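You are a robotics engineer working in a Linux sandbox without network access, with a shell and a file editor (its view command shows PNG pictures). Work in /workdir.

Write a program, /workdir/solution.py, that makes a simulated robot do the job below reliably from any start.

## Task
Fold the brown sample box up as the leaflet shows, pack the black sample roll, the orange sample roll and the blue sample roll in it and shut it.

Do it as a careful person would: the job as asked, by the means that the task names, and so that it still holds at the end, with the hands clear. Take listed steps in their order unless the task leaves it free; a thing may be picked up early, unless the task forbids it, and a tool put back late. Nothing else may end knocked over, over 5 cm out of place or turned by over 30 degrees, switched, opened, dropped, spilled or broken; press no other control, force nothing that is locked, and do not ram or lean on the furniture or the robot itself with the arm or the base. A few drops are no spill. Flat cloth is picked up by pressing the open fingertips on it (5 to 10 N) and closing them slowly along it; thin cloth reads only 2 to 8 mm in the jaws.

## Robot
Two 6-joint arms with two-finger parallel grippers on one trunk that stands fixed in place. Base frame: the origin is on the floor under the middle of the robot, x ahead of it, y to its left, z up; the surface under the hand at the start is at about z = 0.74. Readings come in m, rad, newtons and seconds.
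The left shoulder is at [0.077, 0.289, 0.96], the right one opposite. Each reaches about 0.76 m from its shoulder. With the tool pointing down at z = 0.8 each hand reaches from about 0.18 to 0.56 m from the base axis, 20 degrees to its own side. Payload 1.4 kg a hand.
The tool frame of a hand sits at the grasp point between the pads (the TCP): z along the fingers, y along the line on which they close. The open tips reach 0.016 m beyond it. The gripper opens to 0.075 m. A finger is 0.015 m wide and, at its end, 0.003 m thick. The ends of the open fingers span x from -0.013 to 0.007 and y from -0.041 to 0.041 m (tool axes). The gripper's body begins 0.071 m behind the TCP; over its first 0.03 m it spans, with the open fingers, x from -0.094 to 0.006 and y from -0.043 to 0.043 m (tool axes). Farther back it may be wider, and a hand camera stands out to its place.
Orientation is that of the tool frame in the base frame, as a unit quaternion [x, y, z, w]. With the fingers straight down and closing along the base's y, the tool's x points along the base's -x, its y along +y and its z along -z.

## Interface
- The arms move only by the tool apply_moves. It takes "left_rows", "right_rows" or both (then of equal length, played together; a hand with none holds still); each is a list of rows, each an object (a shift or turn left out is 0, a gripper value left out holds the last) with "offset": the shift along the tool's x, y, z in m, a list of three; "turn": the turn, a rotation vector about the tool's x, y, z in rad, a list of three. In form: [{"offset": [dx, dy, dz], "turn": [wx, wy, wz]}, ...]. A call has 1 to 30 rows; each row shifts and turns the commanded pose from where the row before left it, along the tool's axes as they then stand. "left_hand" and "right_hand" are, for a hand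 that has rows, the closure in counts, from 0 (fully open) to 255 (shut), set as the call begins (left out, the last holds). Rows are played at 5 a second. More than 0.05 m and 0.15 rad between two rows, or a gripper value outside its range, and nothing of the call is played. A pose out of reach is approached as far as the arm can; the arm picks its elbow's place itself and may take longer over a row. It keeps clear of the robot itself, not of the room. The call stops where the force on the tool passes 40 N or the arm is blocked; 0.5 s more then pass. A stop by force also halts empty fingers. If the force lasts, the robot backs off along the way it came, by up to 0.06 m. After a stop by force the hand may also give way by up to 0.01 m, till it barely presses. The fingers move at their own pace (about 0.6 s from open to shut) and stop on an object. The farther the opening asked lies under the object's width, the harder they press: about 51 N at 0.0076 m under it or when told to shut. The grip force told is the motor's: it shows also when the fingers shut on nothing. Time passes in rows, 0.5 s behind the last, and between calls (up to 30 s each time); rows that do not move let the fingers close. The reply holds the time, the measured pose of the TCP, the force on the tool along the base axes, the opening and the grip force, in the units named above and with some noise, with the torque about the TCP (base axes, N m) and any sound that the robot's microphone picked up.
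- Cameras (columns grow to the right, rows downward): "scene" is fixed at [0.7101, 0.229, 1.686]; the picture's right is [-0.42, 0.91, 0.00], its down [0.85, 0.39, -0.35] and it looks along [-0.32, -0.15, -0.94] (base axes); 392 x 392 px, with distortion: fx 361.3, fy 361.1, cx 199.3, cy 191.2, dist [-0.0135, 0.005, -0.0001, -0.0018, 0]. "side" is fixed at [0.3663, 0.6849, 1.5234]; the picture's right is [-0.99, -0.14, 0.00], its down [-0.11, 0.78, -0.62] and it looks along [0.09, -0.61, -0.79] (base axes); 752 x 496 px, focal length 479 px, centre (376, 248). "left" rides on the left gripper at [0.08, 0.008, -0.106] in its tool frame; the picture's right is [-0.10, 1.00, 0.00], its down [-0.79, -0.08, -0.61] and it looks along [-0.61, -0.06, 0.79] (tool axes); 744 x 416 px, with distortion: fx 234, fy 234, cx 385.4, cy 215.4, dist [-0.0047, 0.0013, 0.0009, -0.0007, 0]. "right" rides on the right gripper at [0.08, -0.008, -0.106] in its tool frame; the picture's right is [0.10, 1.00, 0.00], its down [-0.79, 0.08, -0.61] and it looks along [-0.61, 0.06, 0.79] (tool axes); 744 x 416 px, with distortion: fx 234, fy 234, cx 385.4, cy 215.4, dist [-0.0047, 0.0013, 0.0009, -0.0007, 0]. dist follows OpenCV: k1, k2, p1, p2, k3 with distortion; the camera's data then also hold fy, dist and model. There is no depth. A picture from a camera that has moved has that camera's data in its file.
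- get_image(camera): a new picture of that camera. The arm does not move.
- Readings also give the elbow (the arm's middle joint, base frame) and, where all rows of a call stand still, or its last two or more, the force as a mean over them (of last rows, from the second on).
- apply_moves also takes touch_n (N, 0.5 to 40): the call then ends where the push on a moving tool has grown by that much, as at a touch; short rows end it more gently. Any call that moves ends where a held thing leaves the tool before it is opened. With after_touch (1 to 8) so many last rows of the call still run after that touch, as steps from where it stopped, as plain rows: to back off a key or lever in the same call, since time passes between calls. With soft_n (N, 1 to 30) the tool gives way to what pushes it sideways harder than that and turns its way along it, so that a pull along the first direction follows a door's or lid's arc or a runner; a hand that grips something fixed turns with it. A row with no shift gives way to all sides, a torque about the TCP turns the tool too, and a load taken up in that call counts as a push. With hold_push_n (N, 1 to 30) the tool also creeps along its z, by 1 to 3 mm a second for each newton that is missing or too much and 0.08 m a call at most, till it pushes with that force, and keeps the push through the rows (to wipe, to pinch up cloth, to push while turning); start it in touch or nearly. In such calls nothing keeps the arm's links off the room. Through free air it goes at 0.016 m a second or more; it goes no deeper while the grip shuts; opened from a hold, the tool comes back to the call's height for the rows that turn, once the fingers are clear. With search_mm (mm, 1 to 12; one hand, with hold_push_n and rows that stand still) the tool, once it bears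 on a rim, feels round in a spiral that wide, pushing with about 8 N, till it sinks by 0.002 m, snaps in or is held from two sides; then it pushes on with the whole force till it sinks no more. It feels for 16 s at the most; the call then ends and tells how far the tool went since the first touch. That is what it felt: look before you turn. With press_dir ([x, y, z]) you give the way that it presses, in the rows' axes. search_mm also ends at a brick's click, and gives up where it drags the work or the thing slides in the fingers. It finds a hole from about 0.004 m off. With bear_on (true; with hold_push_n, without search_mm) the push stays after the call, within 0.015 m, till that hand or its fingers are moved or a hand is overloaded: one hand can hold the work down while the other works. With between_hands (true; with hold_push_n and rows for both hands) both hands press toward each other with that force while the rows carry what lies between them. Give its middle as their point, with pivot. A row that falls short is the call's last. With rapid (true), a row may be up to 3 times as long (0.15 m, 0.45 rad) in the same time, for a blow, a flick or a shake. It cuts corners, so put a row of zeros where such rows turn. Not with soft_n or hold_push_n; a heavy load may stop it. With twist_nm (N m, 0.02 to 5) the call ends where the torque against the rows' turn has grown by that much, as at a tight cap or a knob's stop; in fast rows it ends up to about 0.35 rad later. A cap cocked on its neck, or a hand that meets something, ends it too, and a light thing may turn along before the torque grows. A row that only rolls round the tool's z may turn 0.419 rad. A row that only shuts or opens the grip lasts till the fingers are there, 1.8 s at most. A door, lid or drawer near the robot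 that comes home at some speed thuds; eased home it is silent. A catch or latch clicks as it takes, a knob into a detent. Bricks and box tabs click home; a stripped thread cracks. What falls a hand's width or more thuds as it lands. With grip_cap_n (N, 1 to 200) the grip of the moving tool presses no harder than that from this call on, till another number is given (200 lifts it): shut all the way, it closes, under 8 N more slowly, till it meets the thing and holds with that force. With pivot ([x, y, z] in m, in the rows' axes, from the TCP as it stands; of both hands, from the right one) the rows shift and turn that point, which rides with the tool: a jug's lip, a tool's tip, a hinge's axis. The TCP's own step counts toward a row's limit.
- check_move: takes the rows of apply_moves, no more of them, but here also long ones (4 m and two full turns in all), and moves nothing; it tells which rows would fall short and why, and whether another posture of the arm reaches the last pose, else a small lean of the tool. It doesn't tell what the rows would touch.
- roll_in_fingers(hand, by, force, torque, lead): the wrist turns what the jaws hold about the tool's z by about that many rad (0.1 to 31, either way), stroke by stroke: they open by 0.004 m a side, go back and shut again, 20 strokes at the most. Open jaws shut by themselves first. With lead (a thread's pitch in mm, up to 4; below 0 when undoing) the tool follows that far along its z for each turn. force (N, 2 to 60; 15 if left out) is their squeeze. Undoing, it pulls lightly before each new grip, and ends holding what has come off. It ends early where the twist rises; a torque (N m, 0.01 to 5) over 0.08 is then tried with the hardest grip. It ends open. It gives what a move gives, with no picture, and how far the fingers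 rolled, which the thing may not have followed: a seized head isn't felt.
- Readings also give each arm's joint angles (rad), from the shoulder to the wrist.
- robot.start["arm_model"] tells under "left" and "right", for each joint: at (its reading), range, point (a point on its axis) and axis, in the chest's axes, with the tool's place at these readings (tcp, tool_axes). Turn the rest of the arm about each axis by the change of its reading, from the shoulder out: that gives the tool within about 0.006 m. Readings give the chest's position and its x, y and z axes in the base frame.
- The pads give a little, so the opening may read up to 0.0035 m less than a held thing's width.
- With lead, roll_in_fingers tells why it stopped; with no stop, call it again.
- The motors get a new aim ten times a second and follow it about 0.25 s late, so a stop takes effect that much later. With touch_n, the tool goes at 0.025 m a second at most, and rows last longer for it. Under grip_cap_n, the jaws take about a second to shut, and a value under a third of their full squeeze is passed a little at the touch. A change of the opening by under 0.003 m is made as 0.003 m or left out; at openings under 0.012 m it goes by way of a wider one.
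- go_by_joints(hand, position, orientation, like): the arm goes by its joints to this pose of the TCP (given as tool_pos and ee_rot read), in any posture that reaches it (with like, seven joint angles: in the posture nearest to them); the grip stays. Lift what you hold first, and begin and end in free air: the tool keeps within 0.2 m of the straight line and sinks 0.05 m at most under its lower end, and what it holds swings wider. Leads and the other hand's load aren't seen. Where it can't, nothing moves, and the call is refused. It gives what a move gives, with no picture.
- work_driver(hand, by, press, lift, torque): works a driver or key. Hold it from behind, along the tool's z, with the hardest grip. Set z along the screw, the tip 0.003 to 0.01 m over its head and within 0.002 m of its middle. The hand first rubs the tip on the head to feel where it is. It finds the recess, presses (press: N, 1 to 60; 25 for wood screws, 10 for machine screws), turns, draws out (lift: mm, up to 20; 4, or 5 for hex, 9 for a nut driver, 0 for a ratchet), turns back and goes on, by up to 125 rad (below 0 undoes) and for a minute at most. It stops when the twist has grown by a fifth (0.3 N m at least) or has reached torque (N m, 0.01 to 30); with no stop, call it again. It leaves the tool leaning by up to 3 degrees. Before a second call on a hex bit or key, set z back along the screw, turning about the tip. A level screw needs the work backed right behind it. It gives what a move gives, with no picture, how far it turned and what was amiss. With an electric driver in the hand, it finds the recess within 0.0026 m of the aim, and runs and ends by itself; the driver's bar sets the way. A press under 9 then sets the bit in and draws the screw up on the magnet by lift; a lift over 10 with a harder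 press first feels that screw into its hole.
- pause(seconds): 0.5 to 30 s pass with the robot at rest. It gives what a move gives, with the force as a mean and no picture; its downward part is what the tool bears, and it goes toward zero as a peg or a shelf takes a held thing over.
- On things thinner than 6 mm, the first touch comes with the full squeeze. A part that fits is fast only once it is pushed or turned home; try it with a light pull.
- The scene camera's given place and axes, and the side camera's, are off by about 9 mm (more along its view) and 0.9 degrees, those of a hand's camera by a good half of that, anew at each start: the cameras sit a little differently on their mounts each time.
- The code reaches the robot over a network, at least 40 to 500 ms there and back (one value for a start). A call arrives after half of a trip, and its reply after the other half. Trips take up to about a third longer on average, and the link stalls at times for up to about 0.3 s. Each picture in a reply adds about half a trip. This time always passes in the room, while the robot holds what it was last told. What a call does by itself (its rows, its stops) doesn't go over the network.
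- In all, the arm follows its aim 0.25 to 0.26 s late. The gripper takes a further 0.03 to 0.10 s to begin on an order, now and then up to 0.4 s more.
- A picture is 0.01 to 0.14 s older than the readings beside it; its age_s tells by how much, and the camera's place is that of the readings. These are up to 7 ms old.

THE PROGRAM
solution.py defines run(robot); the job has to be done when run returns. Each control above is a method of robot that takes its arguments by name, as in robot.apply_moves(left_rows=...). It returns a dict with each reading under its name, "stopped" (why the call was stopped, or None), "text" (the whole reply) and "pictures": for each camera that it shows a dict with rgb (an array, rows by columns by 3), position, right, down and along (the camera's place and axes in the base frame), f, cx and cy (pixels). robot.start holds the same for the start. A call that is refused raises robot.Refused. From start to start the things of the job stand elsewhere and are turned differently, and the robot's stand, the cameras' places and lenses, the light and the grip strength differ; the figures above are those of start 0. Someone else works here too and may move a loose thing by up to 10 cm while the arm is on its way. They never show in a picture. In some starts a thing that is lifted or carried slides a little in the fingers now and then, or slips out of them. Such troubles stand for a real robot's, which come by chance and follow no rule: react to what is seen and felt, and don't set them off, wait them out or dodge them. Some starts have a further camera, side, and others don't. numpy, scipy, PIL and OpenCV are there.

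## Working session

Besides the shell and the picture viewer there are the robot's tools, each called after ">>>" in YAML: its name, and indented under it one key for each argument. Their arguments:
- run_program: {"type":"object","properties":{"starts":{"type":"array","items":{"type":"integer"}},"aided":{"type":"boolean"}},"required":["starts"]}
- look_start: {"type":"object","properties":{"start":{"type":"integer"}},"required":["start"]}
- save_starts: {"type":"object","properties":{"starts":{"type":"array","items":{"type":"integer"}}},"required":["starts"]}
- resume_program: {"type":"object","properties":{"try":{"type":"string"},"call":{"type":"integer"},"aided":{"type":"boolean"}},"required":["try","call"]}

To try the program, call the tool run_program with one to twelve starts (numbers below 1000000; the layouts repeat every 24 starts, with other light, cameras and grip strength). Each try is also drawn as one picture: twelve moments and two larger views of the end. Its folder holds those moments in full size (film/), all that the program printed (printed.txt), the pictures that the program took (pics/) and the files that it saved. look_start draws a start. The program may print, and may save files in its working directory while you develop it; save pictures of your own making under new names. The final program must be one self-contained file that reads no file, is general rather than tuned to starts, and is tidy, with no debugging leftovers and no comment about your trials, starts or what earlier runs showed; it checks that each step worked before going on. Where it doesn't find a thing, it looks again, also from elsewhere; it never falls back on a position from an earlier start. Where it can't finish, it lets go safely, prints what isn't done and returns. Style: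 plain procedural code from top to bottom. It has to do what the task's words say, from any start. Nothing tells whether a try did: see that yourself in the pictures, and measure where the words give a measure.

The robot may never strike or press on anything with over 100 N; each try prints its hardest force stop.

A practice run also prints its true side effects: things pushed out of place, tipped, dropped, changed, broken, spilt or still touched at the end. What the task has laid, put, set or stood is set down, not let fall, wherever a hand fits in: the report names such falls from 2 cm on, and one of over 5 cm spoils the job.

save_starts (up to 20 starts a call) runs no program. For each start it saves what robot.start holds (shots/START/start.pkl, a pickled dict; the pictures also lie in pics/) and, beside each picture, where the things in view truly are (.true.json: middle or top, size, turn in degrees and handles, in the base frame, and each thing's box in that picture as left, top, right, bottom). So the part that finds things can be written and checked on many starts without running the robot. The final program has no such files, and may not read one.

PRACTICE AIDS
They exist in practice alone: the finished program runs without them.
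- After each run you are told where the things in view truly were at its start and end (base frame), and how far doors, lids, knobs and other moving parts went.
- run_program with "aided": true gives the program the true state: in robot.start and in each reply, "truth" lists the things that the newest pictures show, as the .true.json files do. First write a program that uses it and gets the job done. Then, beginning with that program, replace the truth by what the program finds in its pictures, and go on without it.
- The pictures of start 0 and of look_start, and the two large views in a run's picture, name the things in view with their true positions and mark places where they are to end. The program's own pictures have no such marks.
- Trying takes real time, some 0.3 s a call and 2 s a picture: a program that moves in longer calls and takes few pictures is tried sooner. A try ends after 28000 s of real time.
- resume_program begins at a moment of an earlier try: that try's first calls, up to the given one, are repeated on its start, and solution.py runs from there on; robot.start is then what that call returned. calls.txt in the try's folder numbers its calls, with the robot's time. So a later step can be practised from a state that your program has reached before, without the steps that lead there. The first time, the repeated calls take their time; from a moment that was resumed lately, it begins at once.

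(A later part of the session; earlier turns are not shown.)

```bash
cd /workdir && ls && cat mk && wc -l src/*
```

```text
__pycache__
exp
log.pkl
mk
pics
runs
shots
solution.py
src
start0
tools
v
#!/usr/bin/env python3
# ./mk EXP [RUN MARK [CALL]]
import sys,glob,base64,pickle
src=''.join(open(f).read() for f in sorted(glob.glob('/workdir/src/[a-y]_*.py')))
st=''
if len(sys.argv)>2:
    d=glob.glob(f'/workdir/runs/{int(sys.argv[2]):03d}_*')[0]; n,now,TR=pickle.load(open(f'{d}/state_{sys.argv[3]}.pkl','rb'))
    if len(sys.argv)>4:
        f=open(d+'/log.pkl','rb'); n=int(sys.argv[4])
        while True:
            e=pickle.load(f)
            if e[0]==n: now['command'],TR=e[3],e[4]; break
    st=base64.b64encode(pickle.dumps((n,now,TR))).decode(); print('resume',d.split('/')[-1],n)
src+='\nOLDSRC=%r\nSTATE=%r\n'%(open('/workdir/exp/lib.py').read()+open('/workdir/exp/see.py').read(),st)+open('/workdir/src/z_dev.py').read()+open(f'/workdir/exp/{sys.argv[1]}.py').read()
compile(src,'s','exec'); open('/workdir/solution.py','w').write(src)
  269 src/a_arm.py
   70 src/b_box.py
  292 src/e_fold.py
  214 src/f_front.py
  169 src/g_lid.py
   53 src/z_dev.py
 1067 total
```

```bash
cd /workdir && cat src/a_arm.py src/b_box.py
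```

```text
"""Fold a mailer box from its flat blank, pack three rolls in it and shut it."""
from types import SimpleNamespace

import cv2
import numpy as np
from scipy import ndimage
from scipy.spatial.transform import Rotation

TABLE = 0.74
X, Y, Z = np.eye(3)
TIP = np.array([0, 0, 0.016])
SIGN = {'left': 1, 'right': -1}
OTHER = {'left': 'right', 'right': 'left'}

now = SimpleNamespace()


class Stuck(Exception):
    """A step of the job cannot be done."""


# ------------------------------------------------------------------ poses, as 4 x 4 matrices

def sin(degrees):
    return np.sin(np.radians(degrees))


def cos(degrees):
    return np.cos(np.radians(degrees))


def heading(degrees):
    return np.array([cos(degrees), sin(degrees), 0])


def pose_of(position, axes=np.eye(3)):
    pose = np.eye(4)
    pose[:3, :3], pose[:3, 3] = axes, position
    return pose


def shift(x, y=None, z=None):
    return pose_of(x if y is None else (x, y, z))


def spin(axis, degrees, about=(0, 0, 0)):
    axes = Rotation.from_rotvec(np.radians(degrees) * np.asarray(axis)).as_matrix()
    return pose_of(about - axes @ about, axes)


def inverse(pose):
    return np.linalg.inv(pose)


def carried(pose, points):
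    """Points given in a pose's frame, in the outer frame. The pose may be an array of poses."""
    points = np.asarray(points, float)
    place = pose[..., :3, 3] if points.ndim == 1 else pose[..., None, :3, 3]
    return points @ np.swapaxes(pose[..., :3, :3], -1, -2) + place


def turn_between(a, b):
    return Rotation.from_matrix(b[:3, :3] @ a[:3, :3].T).as_rotvec()


def blend(a, b, part):
    axes = Rotation.from_rotvec(turn_between(a, b) * part).as_matrix() @ a[:3, :3]
    return pose_of(a[:3, 3] + (b[:3, 3] - a[:3, 3]) * part, axes)


def lying(x, y, yaw):
    return shift(x, y, TABLE) @ spin(Z, yaw)


def yaw_of(pose):
    return np.degrees(np.arctan2(pose[1, 0], pose[0, 0]))


def downward(yaw, pitch=0, roll=0):
    """Fingers down, camera looking along yaw. Pitch leads the tips away from the camera, roll to the tool's +y."""
    return spin(Z, yaw) @ spin(X, roll) @ spin(Y, 180 - pitch)


def tip_at(point, turn, tip=TIP):
    return shift(point) @ turn @ shift(-np.asarray(tip))


# ------------------------------------------------------------------ the arms' reach

JOINT_LOW = np.array([-2.583, -1.536, 0.035, -1.536, 0.035, -2.059])
JOINT_HIGH = np.array([3.019, 2.059, 3.054, 1.536, 3.107, 2.059])
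JOINT_STIFFNESS = np.array([80, 80, 80, 10, 10, 10])
UPPER_ARM, FOREARM, FOREARM_BEND, WRIST_LINK = 0.264, np.hypot(0.245, 0.06), np.arctan2(0.06, 0.245), 0.074
WRIST = np.array([-0.044, 0, -0.1663])
HULL = np.array([(x, y, z) for x in (-0.094, 0.006) for y in (-0.043, 0.043) for z in (-0.071, -0.101)]
                + [(0.095, y, -0.094) for y in (-0.02, 0.02)] + [(-0.052, y, -0.032) for y in (-0.013, 0.013)])
HAND_BALLS = np.array([(0, 0, 0), (-0.02, 0, -0.04), (-0.07, 0, -0.085), (-0.02, 0, -0.085), (0.08, 0, -0.106),
                       (-0.044, 0, -0.13), WRIST])
BALL_SIZES = np.array([0.02, 0.04, 0.05, 0.05, 0.03, 0.05, 0.06, 0.055, 0.05, 0.06])


def arm_base(hand):
    return np.array([0.06, 0.3 * SIGN[hand], 0.96])


def posture(hand, pose):
    """Joint angles for tool poses, the length of arm to spare, and the middles of balls that cover the arm."""
    wrist = carried(pose, WRIST) - arm_base(hand)
    swing = np.arctan2(wrist[..., 1], wrist[..., 0])
    out = np.stack([np.cos(swing), np.sin(swing), 0 * swing], -1)
    axes = pose[..., :3, :3] * [-1, 1, -1]
    along = np.einsum('...i,...ij->...j', out, axes)
    across = np.einsum('...i,...ij->...j', np.cross(Z, out), axes)
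    lean = np.arctan2(along[..., 2], axes[..., 2, 2])
    far = np.hypot(wrist[..., 0], wrist[..., 1]) - 0.02 + WRIST_LINK * np.sin(lean)
    high = wrist[..., 2] + WRIST_LINK * np.cos(lean)
    span = np.hypot(far, high)
    corner = (UPPER_ARM ** 2 + span ** 2 - FOREARM ** 2) / (2 * UPPER_ARM * span)
    shoulder = np.arctan2(far, high) - np.arccos(np.clip(corner, -1, 1))
    elbow_far, elbow_high = UPPER_ARM * np.sin(shoulder), UPPER_ARM * np.cos(shoulder)
    slope = np.arctan2(elbow_high - high, far - elbow_far) + FOREARM_BEND
    sign = SIGN[hand]
    angles = np.stack([-sign * swing, shoulder, slope - shoulder + np.pi / 2, lean - slope + np.pi / 2,
                       np.pi / 2 - sign * np.arcsin(np.clip(across[..., 2], -1, 1)),
                       sign * np.arctan2(across[..., 0], across[..., 1])], -1)
    elbow = arm_base(hand) + out * (elbow_far[..., None] + 0.02) + Z * elbow_high[..., None]
    knuckle = arm_base(hand) + out * (far[..., None] + 0.02) + Z * high[..., None]
    balls = np.concatenate([carried(pose, HAND_BALLS), np.stack([knuckle, (knuckle + elbow) / 2, elbow], -2)], -2)
    return angles, UPPER_ARM + FOREARM - span, balls


def tool_pose(hand, angles):
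    swing, shoulder, elbow, lean, side, roll = np.degrees(angles)
    sign = SIGN[hand]
    return (shift(arm_base(hand)) @ spin(Z, -sign * swing) @ shift(0.02, 0, 0) @ spin(Y, shoulder)
            @ shift(0, 0, UPPER_ARM) @ spin(Y, elbow - 90) @ shift(0.245, 0, 0.06) @ spin(Y, lean - 90)
            @ shift(0, 0, -WRIST_LINK) @ spin(X, sign * (side - 90)) @ spin(Z, sign * roll) @ spin(Y, 180)
            @ shift(-WRIST))


def ease(hand, pose, balls_near=None, floor=TABLE + 0.003):
    """How easily the arm stands at these poses: 1 with room all round, under 0 not at all."""
    angles, spare, balls = posture(hand, pose)
    hull = carried(pose, HULL)
    wrist = carried(pose, WRIST)
    chest = np.minimum(np.maximum(hull[..., 0] - 0.195, hull[..., 2] - 0.95).min(-1),
                       np.maximum(wrist[..., 0] - 0.215, wrist[..., 2] - 0.975))
    margins = [(np.minimum(angles - JOINT_LOW, JOINT_HIGH - angles).min(-1) - 0.05) / 0.3, (spare - 0.004) / 0.04,
               chest / 0.04, (hull[..., 2].min(-1) - floor) / 0.02, (balls[..., 6, 2] - 0.07 - floor) / 0.02]
    if balls_near is not None:
        margins.append(gap_between(balls, balls_near) / 0.03)
    return np.minimum(np.min(margins, 0), 1)


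def gap_between(balls, others):
    """Least gap between an arm's balls and others, which are rows of x, y, z and size."""
    apart = np.linalg.norm(balls[..., None, :] - others[:, :3], axis=-1)
    return (apart - BALL_SIZES[:, None] - others[:, 3]).min((-1, -2))


def arm_balls(hand, poses):
    balls = posture(hand, poses)[2].reshape(-1, len(BALL_SIZES), 3)
    return np.vstack([np.c_[each, BALL_SIZES] for each in balls])


def give(hand, pose, point=TIP):
    """Each joint's turn for each newton with which a point of the tool pushes."""
    angles = posture(hand, pose)[0]
    here = carried(tool_pose(hand, angles), point)
    levers = np.array([carried(tool_pose(hand, angles + nudge), point) - here for nudge in np.eye(6) * 1e-6]) / 1e-6
    return levers / JOINT_STIFFNESS[:, None]


def loaded(hand, pose, force, point=TIP):
    """The command under which the soft arm, standing at pose, pushes with this force."""
    return tool_pose(hand, posture(hand, pose)[0] + give(hand, pose, point) @ force)


# ------------------------------------------------------------------ moving

def reading(hand):
    axes = Rotation.from_quat(now.reply[hand + '_ee_rot']).as_matrix()
    return pose_of(now.reply[hand + '_tool_pos'], axes)


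def opening(hand):
    return now.reply[hand + '_opening']


def rows_to(start, goal, step, turn_step):
    turn = start[:3, :3].T @ turn_between(start, goal)
    way = goal[:3, 3] - start[:3, 3]
    count = int(np.ceil(max(np.linalg.norm(way) / step, np.linalg.norm(turn) / turn_step, 1e-6)))
    return [{'offset': (way @ blend(start, goal, i / count)[:3, :3] / count).tolist(),
             'turn': (turn / count).tolist()} for i in range(count)]


def move(hand, *poses, step=0.03, turn_step=0.14, width=None, **options):
    """Lead the command through these poses, with the jaws set to width. False if the arm was held up."""
    rows = []
    for pose in poses:
        angles, spare, _ = posture(hand, pose)
        if np.minimum(angles - JOINT_LOW, JOINT_HIGH - angles).min() < 0.02 or spare < 0.001:
            break
        rows += rows_to(now.command[hand], pose, step, turn_step)
        now.command[hand] = pose
    if width is not None:
        options[hand + '_hand'] = int(np.clip(round(255 * (1 - width / 0.075)), 0, 255))
    for first in range(0, len(rows), 30):
        now.reply = now.robot.apply_moves(**{hand + '_rows': rows[first:first + 30]}, **options)
        if now.reply['stopped'] or 'out of reach' in now.reply['text']:
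            now.command.update({each: reading(each) for each in (SIGN if now.reply['stopped'] else [hand])})
            return False
    return now.command[hand] is poses[-1]


def set_jaws(hand, width, squeeze=200, rows=2):
    move(hand, *[now.command[hand]] * rows, width=width, grip_cap_n=squeeze)


def wait(seconds):
    now.reply = now.robot.pause(seconds=seconds)


def trailed(hand, pose, most=12):
    """The command that should bring the tool to pose if it goes on trailing as now, under a load of most newtons."""
    lag = posture(hand, now.command[hand])[0] - posture(hand, reading(hand))[0]
    force = np.linalg.lstsq(give(hand, pose) * JOINT_STIFFNESS[:, None], lag * JOINT_STIFFNESS, rcond=None)[0]
    return tool_pose(hand, posture(hand, pose)[0] + lag * most / max(np.linalg.norm(force), most))


def settle(hand, pose):
    move(hand, pose)
    for _ in range(2):
        read = reading(hand)
        if np.linalg.norm(pose[:3, 3] - read[:3, 3]) > 0.0012 or np.linalg.norm(turn_between(read, pose)) > 0.015:
            move(hand, trailed(hand, pose))


def travel(hand, goal, height=0.83):
    """Through free air: up, over by the joints, by the way that leaves most room, and down."""
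    start = now.command[hand]
    others = arm_balls(OTHER[hand], reading(OTHER[hand]))

    def raised(pose, to):
        poses = np.array([shift(Z * rise) @ pose for rise in np.linspace(0, max(to - pose[2, 3], 0), 8)])
        return poses[max(np.cumprod(ease(hand, poses) > min(0.1, ease(hand, pose) - 0.01)).sum() - 1, 0)]

    def by_joints(a, b):
        a, b = posture(hand, a)[0], posture(hand, b)[0]
        return [tool_pose(hand, each) for each in np.linspace(a, b, int(np.abs(b - a).max() / 0.12) + 2)]

    def worth(way):
        way = np.array(way)
        return min(ease(hand, way, others).min(), 0.4, (carried(way, TIP)[:, 2].min() - height + 0.06) / 0.05)

    ways = []
    for rise in (0, 0.05):
        first, last = raised(start, height + rise), raised(goal, height + rise)
        ways.append(by_joints(first, last))
        for aside in (0.15, 0.3):
            hub = posture(hand, shift(0.34, aside * SIGN[hand], max(0.92, height + rise)) @ downward(0))[0]
            hub[5] = (posture(hand, first)[0][5] + posture(hand, last)[0][5]) / 2
            ways.append(by_joints(first, tool_pose(hand, hub)) + by_joints(tool_pose(hand, hub), last))
    return move(hand, *max(ways, key=lambda way: worth(way) - 0.003 * len(way)), goal, step=0.045)


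def park(hand):
    travel(hand, shift(0.28, 0.38 * SIGN[hand], 0.95) @ downward(0), 0.88)


# ------------------------------------------------------------------ the blank
# Its frame lies under the middle of the floor, u (x) to the right side wall and v (y) to the lid.

CARD = 0.003


def mirrored(outline):
    return [(-u, v) for u, v in outline[::-1]]


def both_halves(outline):
    return outline + mirrored(outline)


SIDE = [(.0815, -.0832), (.1198, -.0832), (.1198, .0832), (.0815, .0832)]
FRONT_EAR = [(.085, -.0832), (.085, -.1325), (.1085, -.1325), (.118, -.114), (.118, -.0832)]
BACK_EAR = [(.118, .0832), (.118, .109), (.1085, .1285), (.085, .1285), (.085, .0832)]
WING = [(.077, .1295), (.085, .132), (.093, .138), (.1015, .1505), (.107, .164), (.107, .2697), (.077, .280)]
TAB = [(.029, -.169), (.029, -.172), (.061, -.172), (.061, -.169)]

# panel: the panel it hangs on, a point of its crease, the axis it folds up about, its convex pieces
PANELS = {
    'floor': (None, None, None, [both_halves([(.0815, -.0866), (.0815, .0866)])]),
    'right side': ('floor', (.0815, 0), -Y, [SIDE]),
    'left side': ('floor', (-.0815, 0), Y, [mirrored(SIDE)]),
    'right front ear': ('right side', (.1, -.0832), -X, [FRONT_EAR]),
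    'left front ear': ('left side', (-.1, -.0832), -X, [mirrored(FRONT_EAR)]),
    'right back ear': ('right side', (.1, .0832), X, [BACK_EAR]),
    'left back ear': ('left side', (-.1, .0832), X, [mirrored(BACK_EAR)]),
    'front wall': ('floor', (0, -.0866), -X, [both_halves([(.083, -.1247), (.083, -.0866)])]),
    'wall top': ('front wall', (0, -.1247), -X, [both_halves([(.080, -.1315), (.080, -.1247)])]),
    'inner wall': ('wall top', (0, -.1315), -X, [both_halves([(.076, -.169), (.079, -.1315)]), TAB, mirrored(TAB)]),
    'back wall': ('floor', (0, .0866), X, [both_halves([(.0815, .0866), (.0815, .1244)])]),
    'lid': ('back wall', (0, .1244), X, [both_halves([(.077, .1244), (.077, .2875)])]),
    'lid flap': ('lid', (0, .2875), X, [both_halves([(.072, .2875), (.061, .3175)])]),
    'right lid wing': ('lid', (.077, .2), -Y, [WING]),
    'left lid wing': ('lid', (-.077, .2), Y, [mirrored(WING)]),
}


def frame(panel, folds):
    """Where the folds (degrees by panel) take a panel from its place in the flat blank."""
    parent, crease, axis, _ = PANELS[panel]
    if parent is None:
        return np.eye(4)
    return frame(parent, folds) @ spin(axis, folds.get(panel, 0), np.array([*crease, CARD / 2]))


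def rim_of(panel):
    """Points along both edges of a panel's rim, and the rim's direction at each."""
    points, ways = [], []
    for outline in PANELS[panel][3]:
        for a, b in zip(np.array(outline), np.roll(outline, -1, 0)):
            length = np.linalg.norm(b - a)
            count = int(length / 0.005)
            for i in range(count):
                for z in (0, CARD):
                    points.append([*(a + (b - a) * (i + 0.5) / count), z])
                    ways.append([*((b - a) / length), 0])
    return np.array(points), np.array(ways)


RIMS = {panel: rim_of(panel) for panel in PANELS}


def corners(folds, panels=PANELS):
    return np.vstack([carried(frame(panel, folds), [(u, v, z) for outline in PANELS[panel][3] for u, v in outline
                                                    for z in (0, CARD)]) for panel in panels])
```

```bash
cd /workdir && cat src/e_fold.py
```

```text
# ------------------------------------------------------------------ where to work

PLACE_GRID = np.stack(np.meshgrid(np.arange(0.315, 0.516, 0.0125), np.arange(-0.045, 0.29, 0.025), np.arange(-40, 56, 5),
                                  indexing='ij'), -1)
PLACES = PLACE_GRID.reshape(-1, 3)


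def place_of(box):
    return np.array([box[0, 3], box[1, 3], yaw_of(box)])


def lying_at(places):
    boxes = np.tile(np.eye(4), (*places.shape[:-1], 1, 1))
    yaw = places[..., 2]
    boxes[..., 0, 0], boxes[..., 0, 1], boxes[..., 1, 0], boxes[..., 1, 1] = cos(yaw), -sin(yaw), sin(yaw), cos(yaw)
    boxes[..., :2, 3], boxes[..., 2, 3] = places[..., :2], TABLE
    return boxes


def rate(hand, boxes, ways, near=None):
    """For each box pose and each way (a row of tool poses in the box's frame), the ease of its hardest pose."""
    return ease(hand, boxes[..., None, None, :, :] @ ways, near).min(-1)


def rank(ways):
    return np.linspace(0, 0.12, len(ways))


def rate_places(*needs):
    """How well each of PLACES suits all needs, which are pairs of a hand and its ways, best way first."""
    worth = np.minimum(room(lying_at(PLACES)), 0.6)
    for hand, ways in needs:
        open_places = worth > 0
        suits = rate(hand, lying_at(PLACES[open_places]), ways) - rank(ways)
        worth[open_places] = np.minimum(worth[open_places], suits.max(-1))
    near_by = ndimage.grey_erosion(worth.reshape(PLACE_GRID.shape[:3]), footprint=ndimage.generate_binary_structure(3, 1))
    return np.where(worth > 0, (worth + near_by.ravel().clip(0)) / 2, worth)


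def best_way(hand, ways, near=None):
    suits = np.minimum(rate(hand, now.box, ways, near), 0.6) - rank(ways)
    return int(suits.argmax()), suits.max()


def journey(places):
    way = places - place_of(now.box)
    return np.hypot(way[..., 0], way[..., 1]) + 0.003 * np.abs(way[..., 2])


def command_for(hand, tool, box=None):
    """The pose to ask for, so that the fingers stand at this pose in the box as the hand's own camera saw it."""
    return (now.seen[hand] if box is None else box) @ tool @ shift(-now.tips[hand])


def pushing(hand, tool, force, point=TIP, box=None):
    box = now.seen[hand] if box is None else box
    return loaded(hand, command_for(hand, tool, box), box[:3, :3] @ force, point)


def in_box(hand):
    return inverse(now.seen[hand]) @ reading(hand) @ shift(now.tips[hand])


def approach(hand, tool, width, height=0.83):
    set_jaws(hand, width, rows=1)
    now.seen[hand] = now.box
    travel(hand, command_for(hand, tool), height)
    look(hand)


def withdraw(hand, rise=0.06):
    move(hand, reading(hand), shift(Z * rise) @ reading(hand))
    look(hand)


# ------------------------------------------------------------------ sliding the blank

def drag_to(hand, goal):
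    """Press on a side wall and its ear, which are small enough to turn on the table, and slide toward goal."""
    push, parts = 11, np.linspace(0, 1, 7)
    spots = [(0.101 * su, 0.08 * sv, CARD) for su, side in ((-1, 'left side'), (1, 'right side')) for sv in (-1, 1)
             if now.folds[side] < 15]
    tools = np.array([tip_at(spot, downward(yaw, pitch)) for pitch in (0, 15, -15, 28, -28) for yaw in (0, 180)
                      for spot in spots])
    start = place_of(now.box)
    boxes = lying_at(start + np.outer(parts, goal - start))
    suits = np.minimum.accumulate(rate(hand, boxes, np.stack([shift(Z * z) @ tools for z in (-0.012, 0.05)], 1)))
    reached = (suits > 0.25).sum(0)
    worth = reached + np.minimum(suits[reached - 1, np.arange(len(tools))], 0.6) - 0.02 * np.arange(len(tools))
    tool, count = tools[worth.argmax()], reached[worth.argmax()]
    if count < 2:
        raise Stuck('the blank lies where I cannot slide it')
    approach(hand, shift(Z * 0.05) @ tool, 0.055)
    move(hand, command_for(hand, shift(Z * 0.01) @ tool))
    look(hand)
    move(hand, pushing(hand, tool, -push * Z), step=0.01)
    boxes = boxes[:count] @ inverse(boxes[0]) @ now.seen[hand]
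    spot = carried(boxes @ tool, TIP)
    lead = 0.3 * (spot[-1] - spot[0]) / np.linalg.norm(spot[-1] - spot[0])
    move(hand, *[loaded(hand, command_for(hand, tool, box), push * (lead - Z)) for box in boxes[1:]],
         step=0.015, turn_step=0.07)
    for _ in range(4):
        goal, read = command_for(hand, tool, boxes[-1]), reading(hand)
        short, turn = (carried(goal, TIP) - carried(read, TIP)) * [1, 1, 0], np.degrees(turn_between(read, goal)[2])
        if np.linalg.norm(short) < 0.005 and abs(turn) < 2:
            break
        move(hand, shift(short) @ spin(Z, turn, carried(now.command[hand], TIP)) @ now.command[hand], step=0.015)
    now.box = boxes[-1]
    withdraw(hand, 0.05)


def drag_for(*needs):
    for _ in range(5):
        worth = rate_places(*needs)
        here = min(room(now.box), *[best_way(hand, ways)[1] for hand, ways in needs])
        if here > min(0.6 * worth.max(), 0.25):
            return
        drag_to('left', PLACES[(worth - 0.5 * journey(PLACES)).argmax()])
    if here < 0:
        raise Stuck('I cannot slide the blank to where I can fold it')


# ------------------------------------------------------------------ one hand holds the card down, the other pushes

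def leaning(yaw, toward, lean):
    """Fingers down, then the wrist leant toward a heading."""
    return spin(heading(toward + 90), lean) @ downward(yaw)


def hold_ways(u, v, away):
    """Ways to stand the shut fingers on a spot of the card, leaning out to the back (away 1) or the front (-1)."""
    tools = np.array([tip_at((u, v, CARD), leaning(yaw, 90 * away + aside, lean))
                      for aside in (0, 30, -30) for lean in (30, 18, 40) for yaw in range(0, 360, 45)])
    return np.stack([shift(Z * z) @ tools for z in (0, 0.06, -0.015)], 1)


def hold_down(hand, ways, work, force):
    """Press the card on the table, clear of the poses at which the other hand will work."""
    index, suits = best_way(hand, ways, arm_balls(OTHER[hand], now.box @ work))
    print('hold', index, suits)
    approach(hand, ways[index, 1], 0)
    settle(hand, command_for(hand, shift(0.012 * Z) @ ways[index, 0]))
    move(hand, pushing(hand, ways[index, 0], force * Z), pushing(hand, ways[index, 0], force), step=0.012)


def lead(hand, tools, pushes, force, most, stride=4):
    """Push along a path of tool poses against an unknown load, by feeling how far the hand lags. True at its end."""
    tips, done = carried(tools, TIP), 0
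    for _ in range(len(tools)):
        aim = min(done + stride, len(tools) - 1)
        if not move(hand, pushing(hand, tools[aim], force * pushes[aim]), step=0.015):
            return False
        tip = carried(in_box(hand), TIP)
        done = np.linalg.norm(tips[:aim + stride] - tip, axis=1).argmin()
        tell(f'  {aim} {done} f{force:.1f}', hand)
        if done >= len(tools) - 2:
            return True
        if force >= most and done <= aim - stride:
            return False
        force = np.clip(force + np.clip(200 * (tips[aim] - tip) @ pushes[aim], -2, 2), 0, most)
    return False


# ------------------------------------------------------------------ the side walls

SIDES = ('right side', 'left side')
WIDE = 0.04


def side_sign(side):
    return np.sign(PANELS[side][1][0])


def pad_at(spot, su, yaw, lean, pitch, up=0.0):
    """Open jaws across the box, leant out to one side (su); the outer pad touches the spot, so far above its tip."""
    return tip_at(spot, spin(su * Y, lean) @ downward(yaw, pitch), TIP - up * Z - Y * su * sin(yaw) * WIDE / 2)


HEAVE = np.array([0, 2, 5, 10, 16, 22, 28, 35, 42])


def heave_ways(side, hand):
    """A pad follows the cut edge across from this side wall, while the blank turns up about the wall's crease."""
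    su, v = -side_sign(side), 0.02 * SIGN[hand]
    spots = [(0.13 * su, v, z) for z in (0.05, 0.008)]
    spots += [carried(inverse(frame(side, {side: angle})), (0.1198 * su, v, 0.0005)) for angle in HEAVE]
    leans = np.r_[0, 0, HEAVE] * 0.4
    return np.array([[pad_at(spot, su, yaw * SIGN[hand], lean - less, pitch) for spot, less in zip(spots, leans)]
                     for lean in (12, 5) for yaw, pitch in ((-90, 12), (-90, 0), (-90, 24), (90, -12), (90, -24))])


def clamp_ways(side, hand):
    return hold_ways(0.094 * side_sign(side), 0.015 * SIGN[hand], SIGN[hand])


def heave_needs(side, hand):
    return [(hand, heave_ways(side, hand)[:, ::2]), (OTHER[hand], clamp_ways(side, OTHER[hand]))]


def break_crease(side, hand):
    """Clamp the side wall on the table and heave the rest of the blank up by its far edge, where friction will do."""
    inward = side_sign(side) * X
    ways = heave_ways(side, hand)
    index, suits = best_way(hand, ways)
    print('heave', index, suits)
    above, near, *tools = ways[index]
    commands = [(tools[0], -4 * Z), (tools[0], 7 * inward - 3 * Z)]
    commands += [(tool, inverse(frame(side, {side: angle}))[:3, :3] @ (7 * inward + Z)) for tool, angle in zip(tools, HEAVE)]
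    hold_down(OTHER[hand], clamp_ways(side, OTHER[hand]), ways[index], -25 * Z - 3 * inward)
    approach(hand, above, WIDE, 0.8)
    settle(hand, command_for(hand, near))
    look(hand)
    for tool, force in commands + commands[:1:-2]:
        move(hand, pushing(hand, tool, force), step=0.012)
        tell('  ', hand)
    move(hand, *[command_for(hand, tool) for tool in (near, above)])
    park(hand)
    withdraw(OTHER[hand])


def side_sweep(side, first, last, pitch, lean):
    """The pad lifts the wall by its edge till they lie flat together; from there the fingertip presses it over."""
    su, tools, pushes = side_sign(side), [], []
    overlap = min(0.038 * sin(first) / cos(lean) - 0.001, 0.012)
    for angle in np.arange(first, last + 1, 4):
        wall, leant = frame(side, {side: angle}), np.interp(angle, (40, 110), (lean, 0))
        up = overlap * (angle < 90 - leant)
        tools.append(pad_at(carried(wall, (su * (0.1198 - overlap + up), 0.02, 0)), su, -90, leant, pitch, up))
        pushes.append(wall[:3, :3] @ (Z - 0.15 * Y - su * X * np.interp(angle, (15, 60), (0.7, 0.2))))
    return np.array(tools), np.array(pushes)


SIDE_SWEEPS = [(pitch, lean) for lean in (25, 18, 10) for pitch in (22, 30)]


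def side_sweep_ways(side):
    ways = [side_sweep(side, 16, 160, *each)[0][::6] for each in SIDE_SWEEPS]
    return np.array([[shift(0.015 * side_sign(side), 0, 0.05) @ way[0], *way] for way in ways])


def side_holds(side):
    return hold_ways(-0.04 * side_sign(side), -0.03, -1)


def sweep_side(side, last):
    hand, out = 'left', side_sign(side) * X
    index, suits = best_way(hand, side_sweep_ways(side))
    print('sweep', index, suits)
    first = max(now.folds[side], 8)
    tools, pushes = side_sweep(side, first, last, *SIDE_SWEEPS[index])
    hold_down('right', side_holds(side), tools[::4], -28 * Z + 4 * out)
    approach(hand, shift(0.015 * out + 0.05 * Z) @ tools[0], WIDE, 0.8)
    settle(hand, command_for(hand, shift(0.012 * out + 0.005 * Z) @ tools[0]))
    move(hand, pushing(hand, tools[0], -2 * (out + Z)), step=0.012)
    lead(hand, tools, pushes, 4, 16)
    look(hand); tell('  top', hand)
    back = shift(0.008 * out) @ tools[max(int((88 - first) / 4), 0)]
    move(hand, *[command_for(hand, tool) for tool in (tools[-8], back, shift(0.05 * Z) @ back)])
    look(hand)
    park(hand)
    withdraw('right')


# ------------------------------------------------------------------ holding card by its faces

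def grips_on(spot, headings):
    """Tool poses in the flat blank, with the fingertips at a spot and the card between the pads."""
    return np.array([tip_at((*spot, CARD / 2), pose_of((0, 0, 0), np.c_[np.cross(up, heading(h)), up, heading(h)]))
                     for h in headings for up in (Z, -Z)])


def carry_for(hand, tool, *needs):
    """With the box held at this tool pose, bring it to the best place for what comes next."""
    start = place_of(now.seen[hand])
    worth = rate_places(*needs)
    places = PLACES[worth > 0]
    boxes = lying_at(start + np.array([0.33, 0.67, 1])[:, None, None] * (places - start))
    holdable = rate(hand, boxes, np.array([[tool, tool @ shift(-0.05 * Z)]]))[..., 0].min(0)
    worth = np.minimum(worth[worth > 0], 2 * holdable) - 0.5 * journey(places)
    if len(places) and holdable[worth.argmax()] > 0:
        boxes = boxes[:, worth.argmax()] @ inverse(lying_at(start)) @ now.seen[hand]
        move(hand, *[command_for(hand, tool, box) for box in boxes], step=0.02, turn_step=0.1)
        now.seen[hand] = boxes[-1]


def let_go(hand, tool, width):
    set_jaws(hand, width)
    move(hand, command_for(hand, tool @ shift(-0.06 * Z)))
    now.box = now.seen[hand]
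    look(hand)
```

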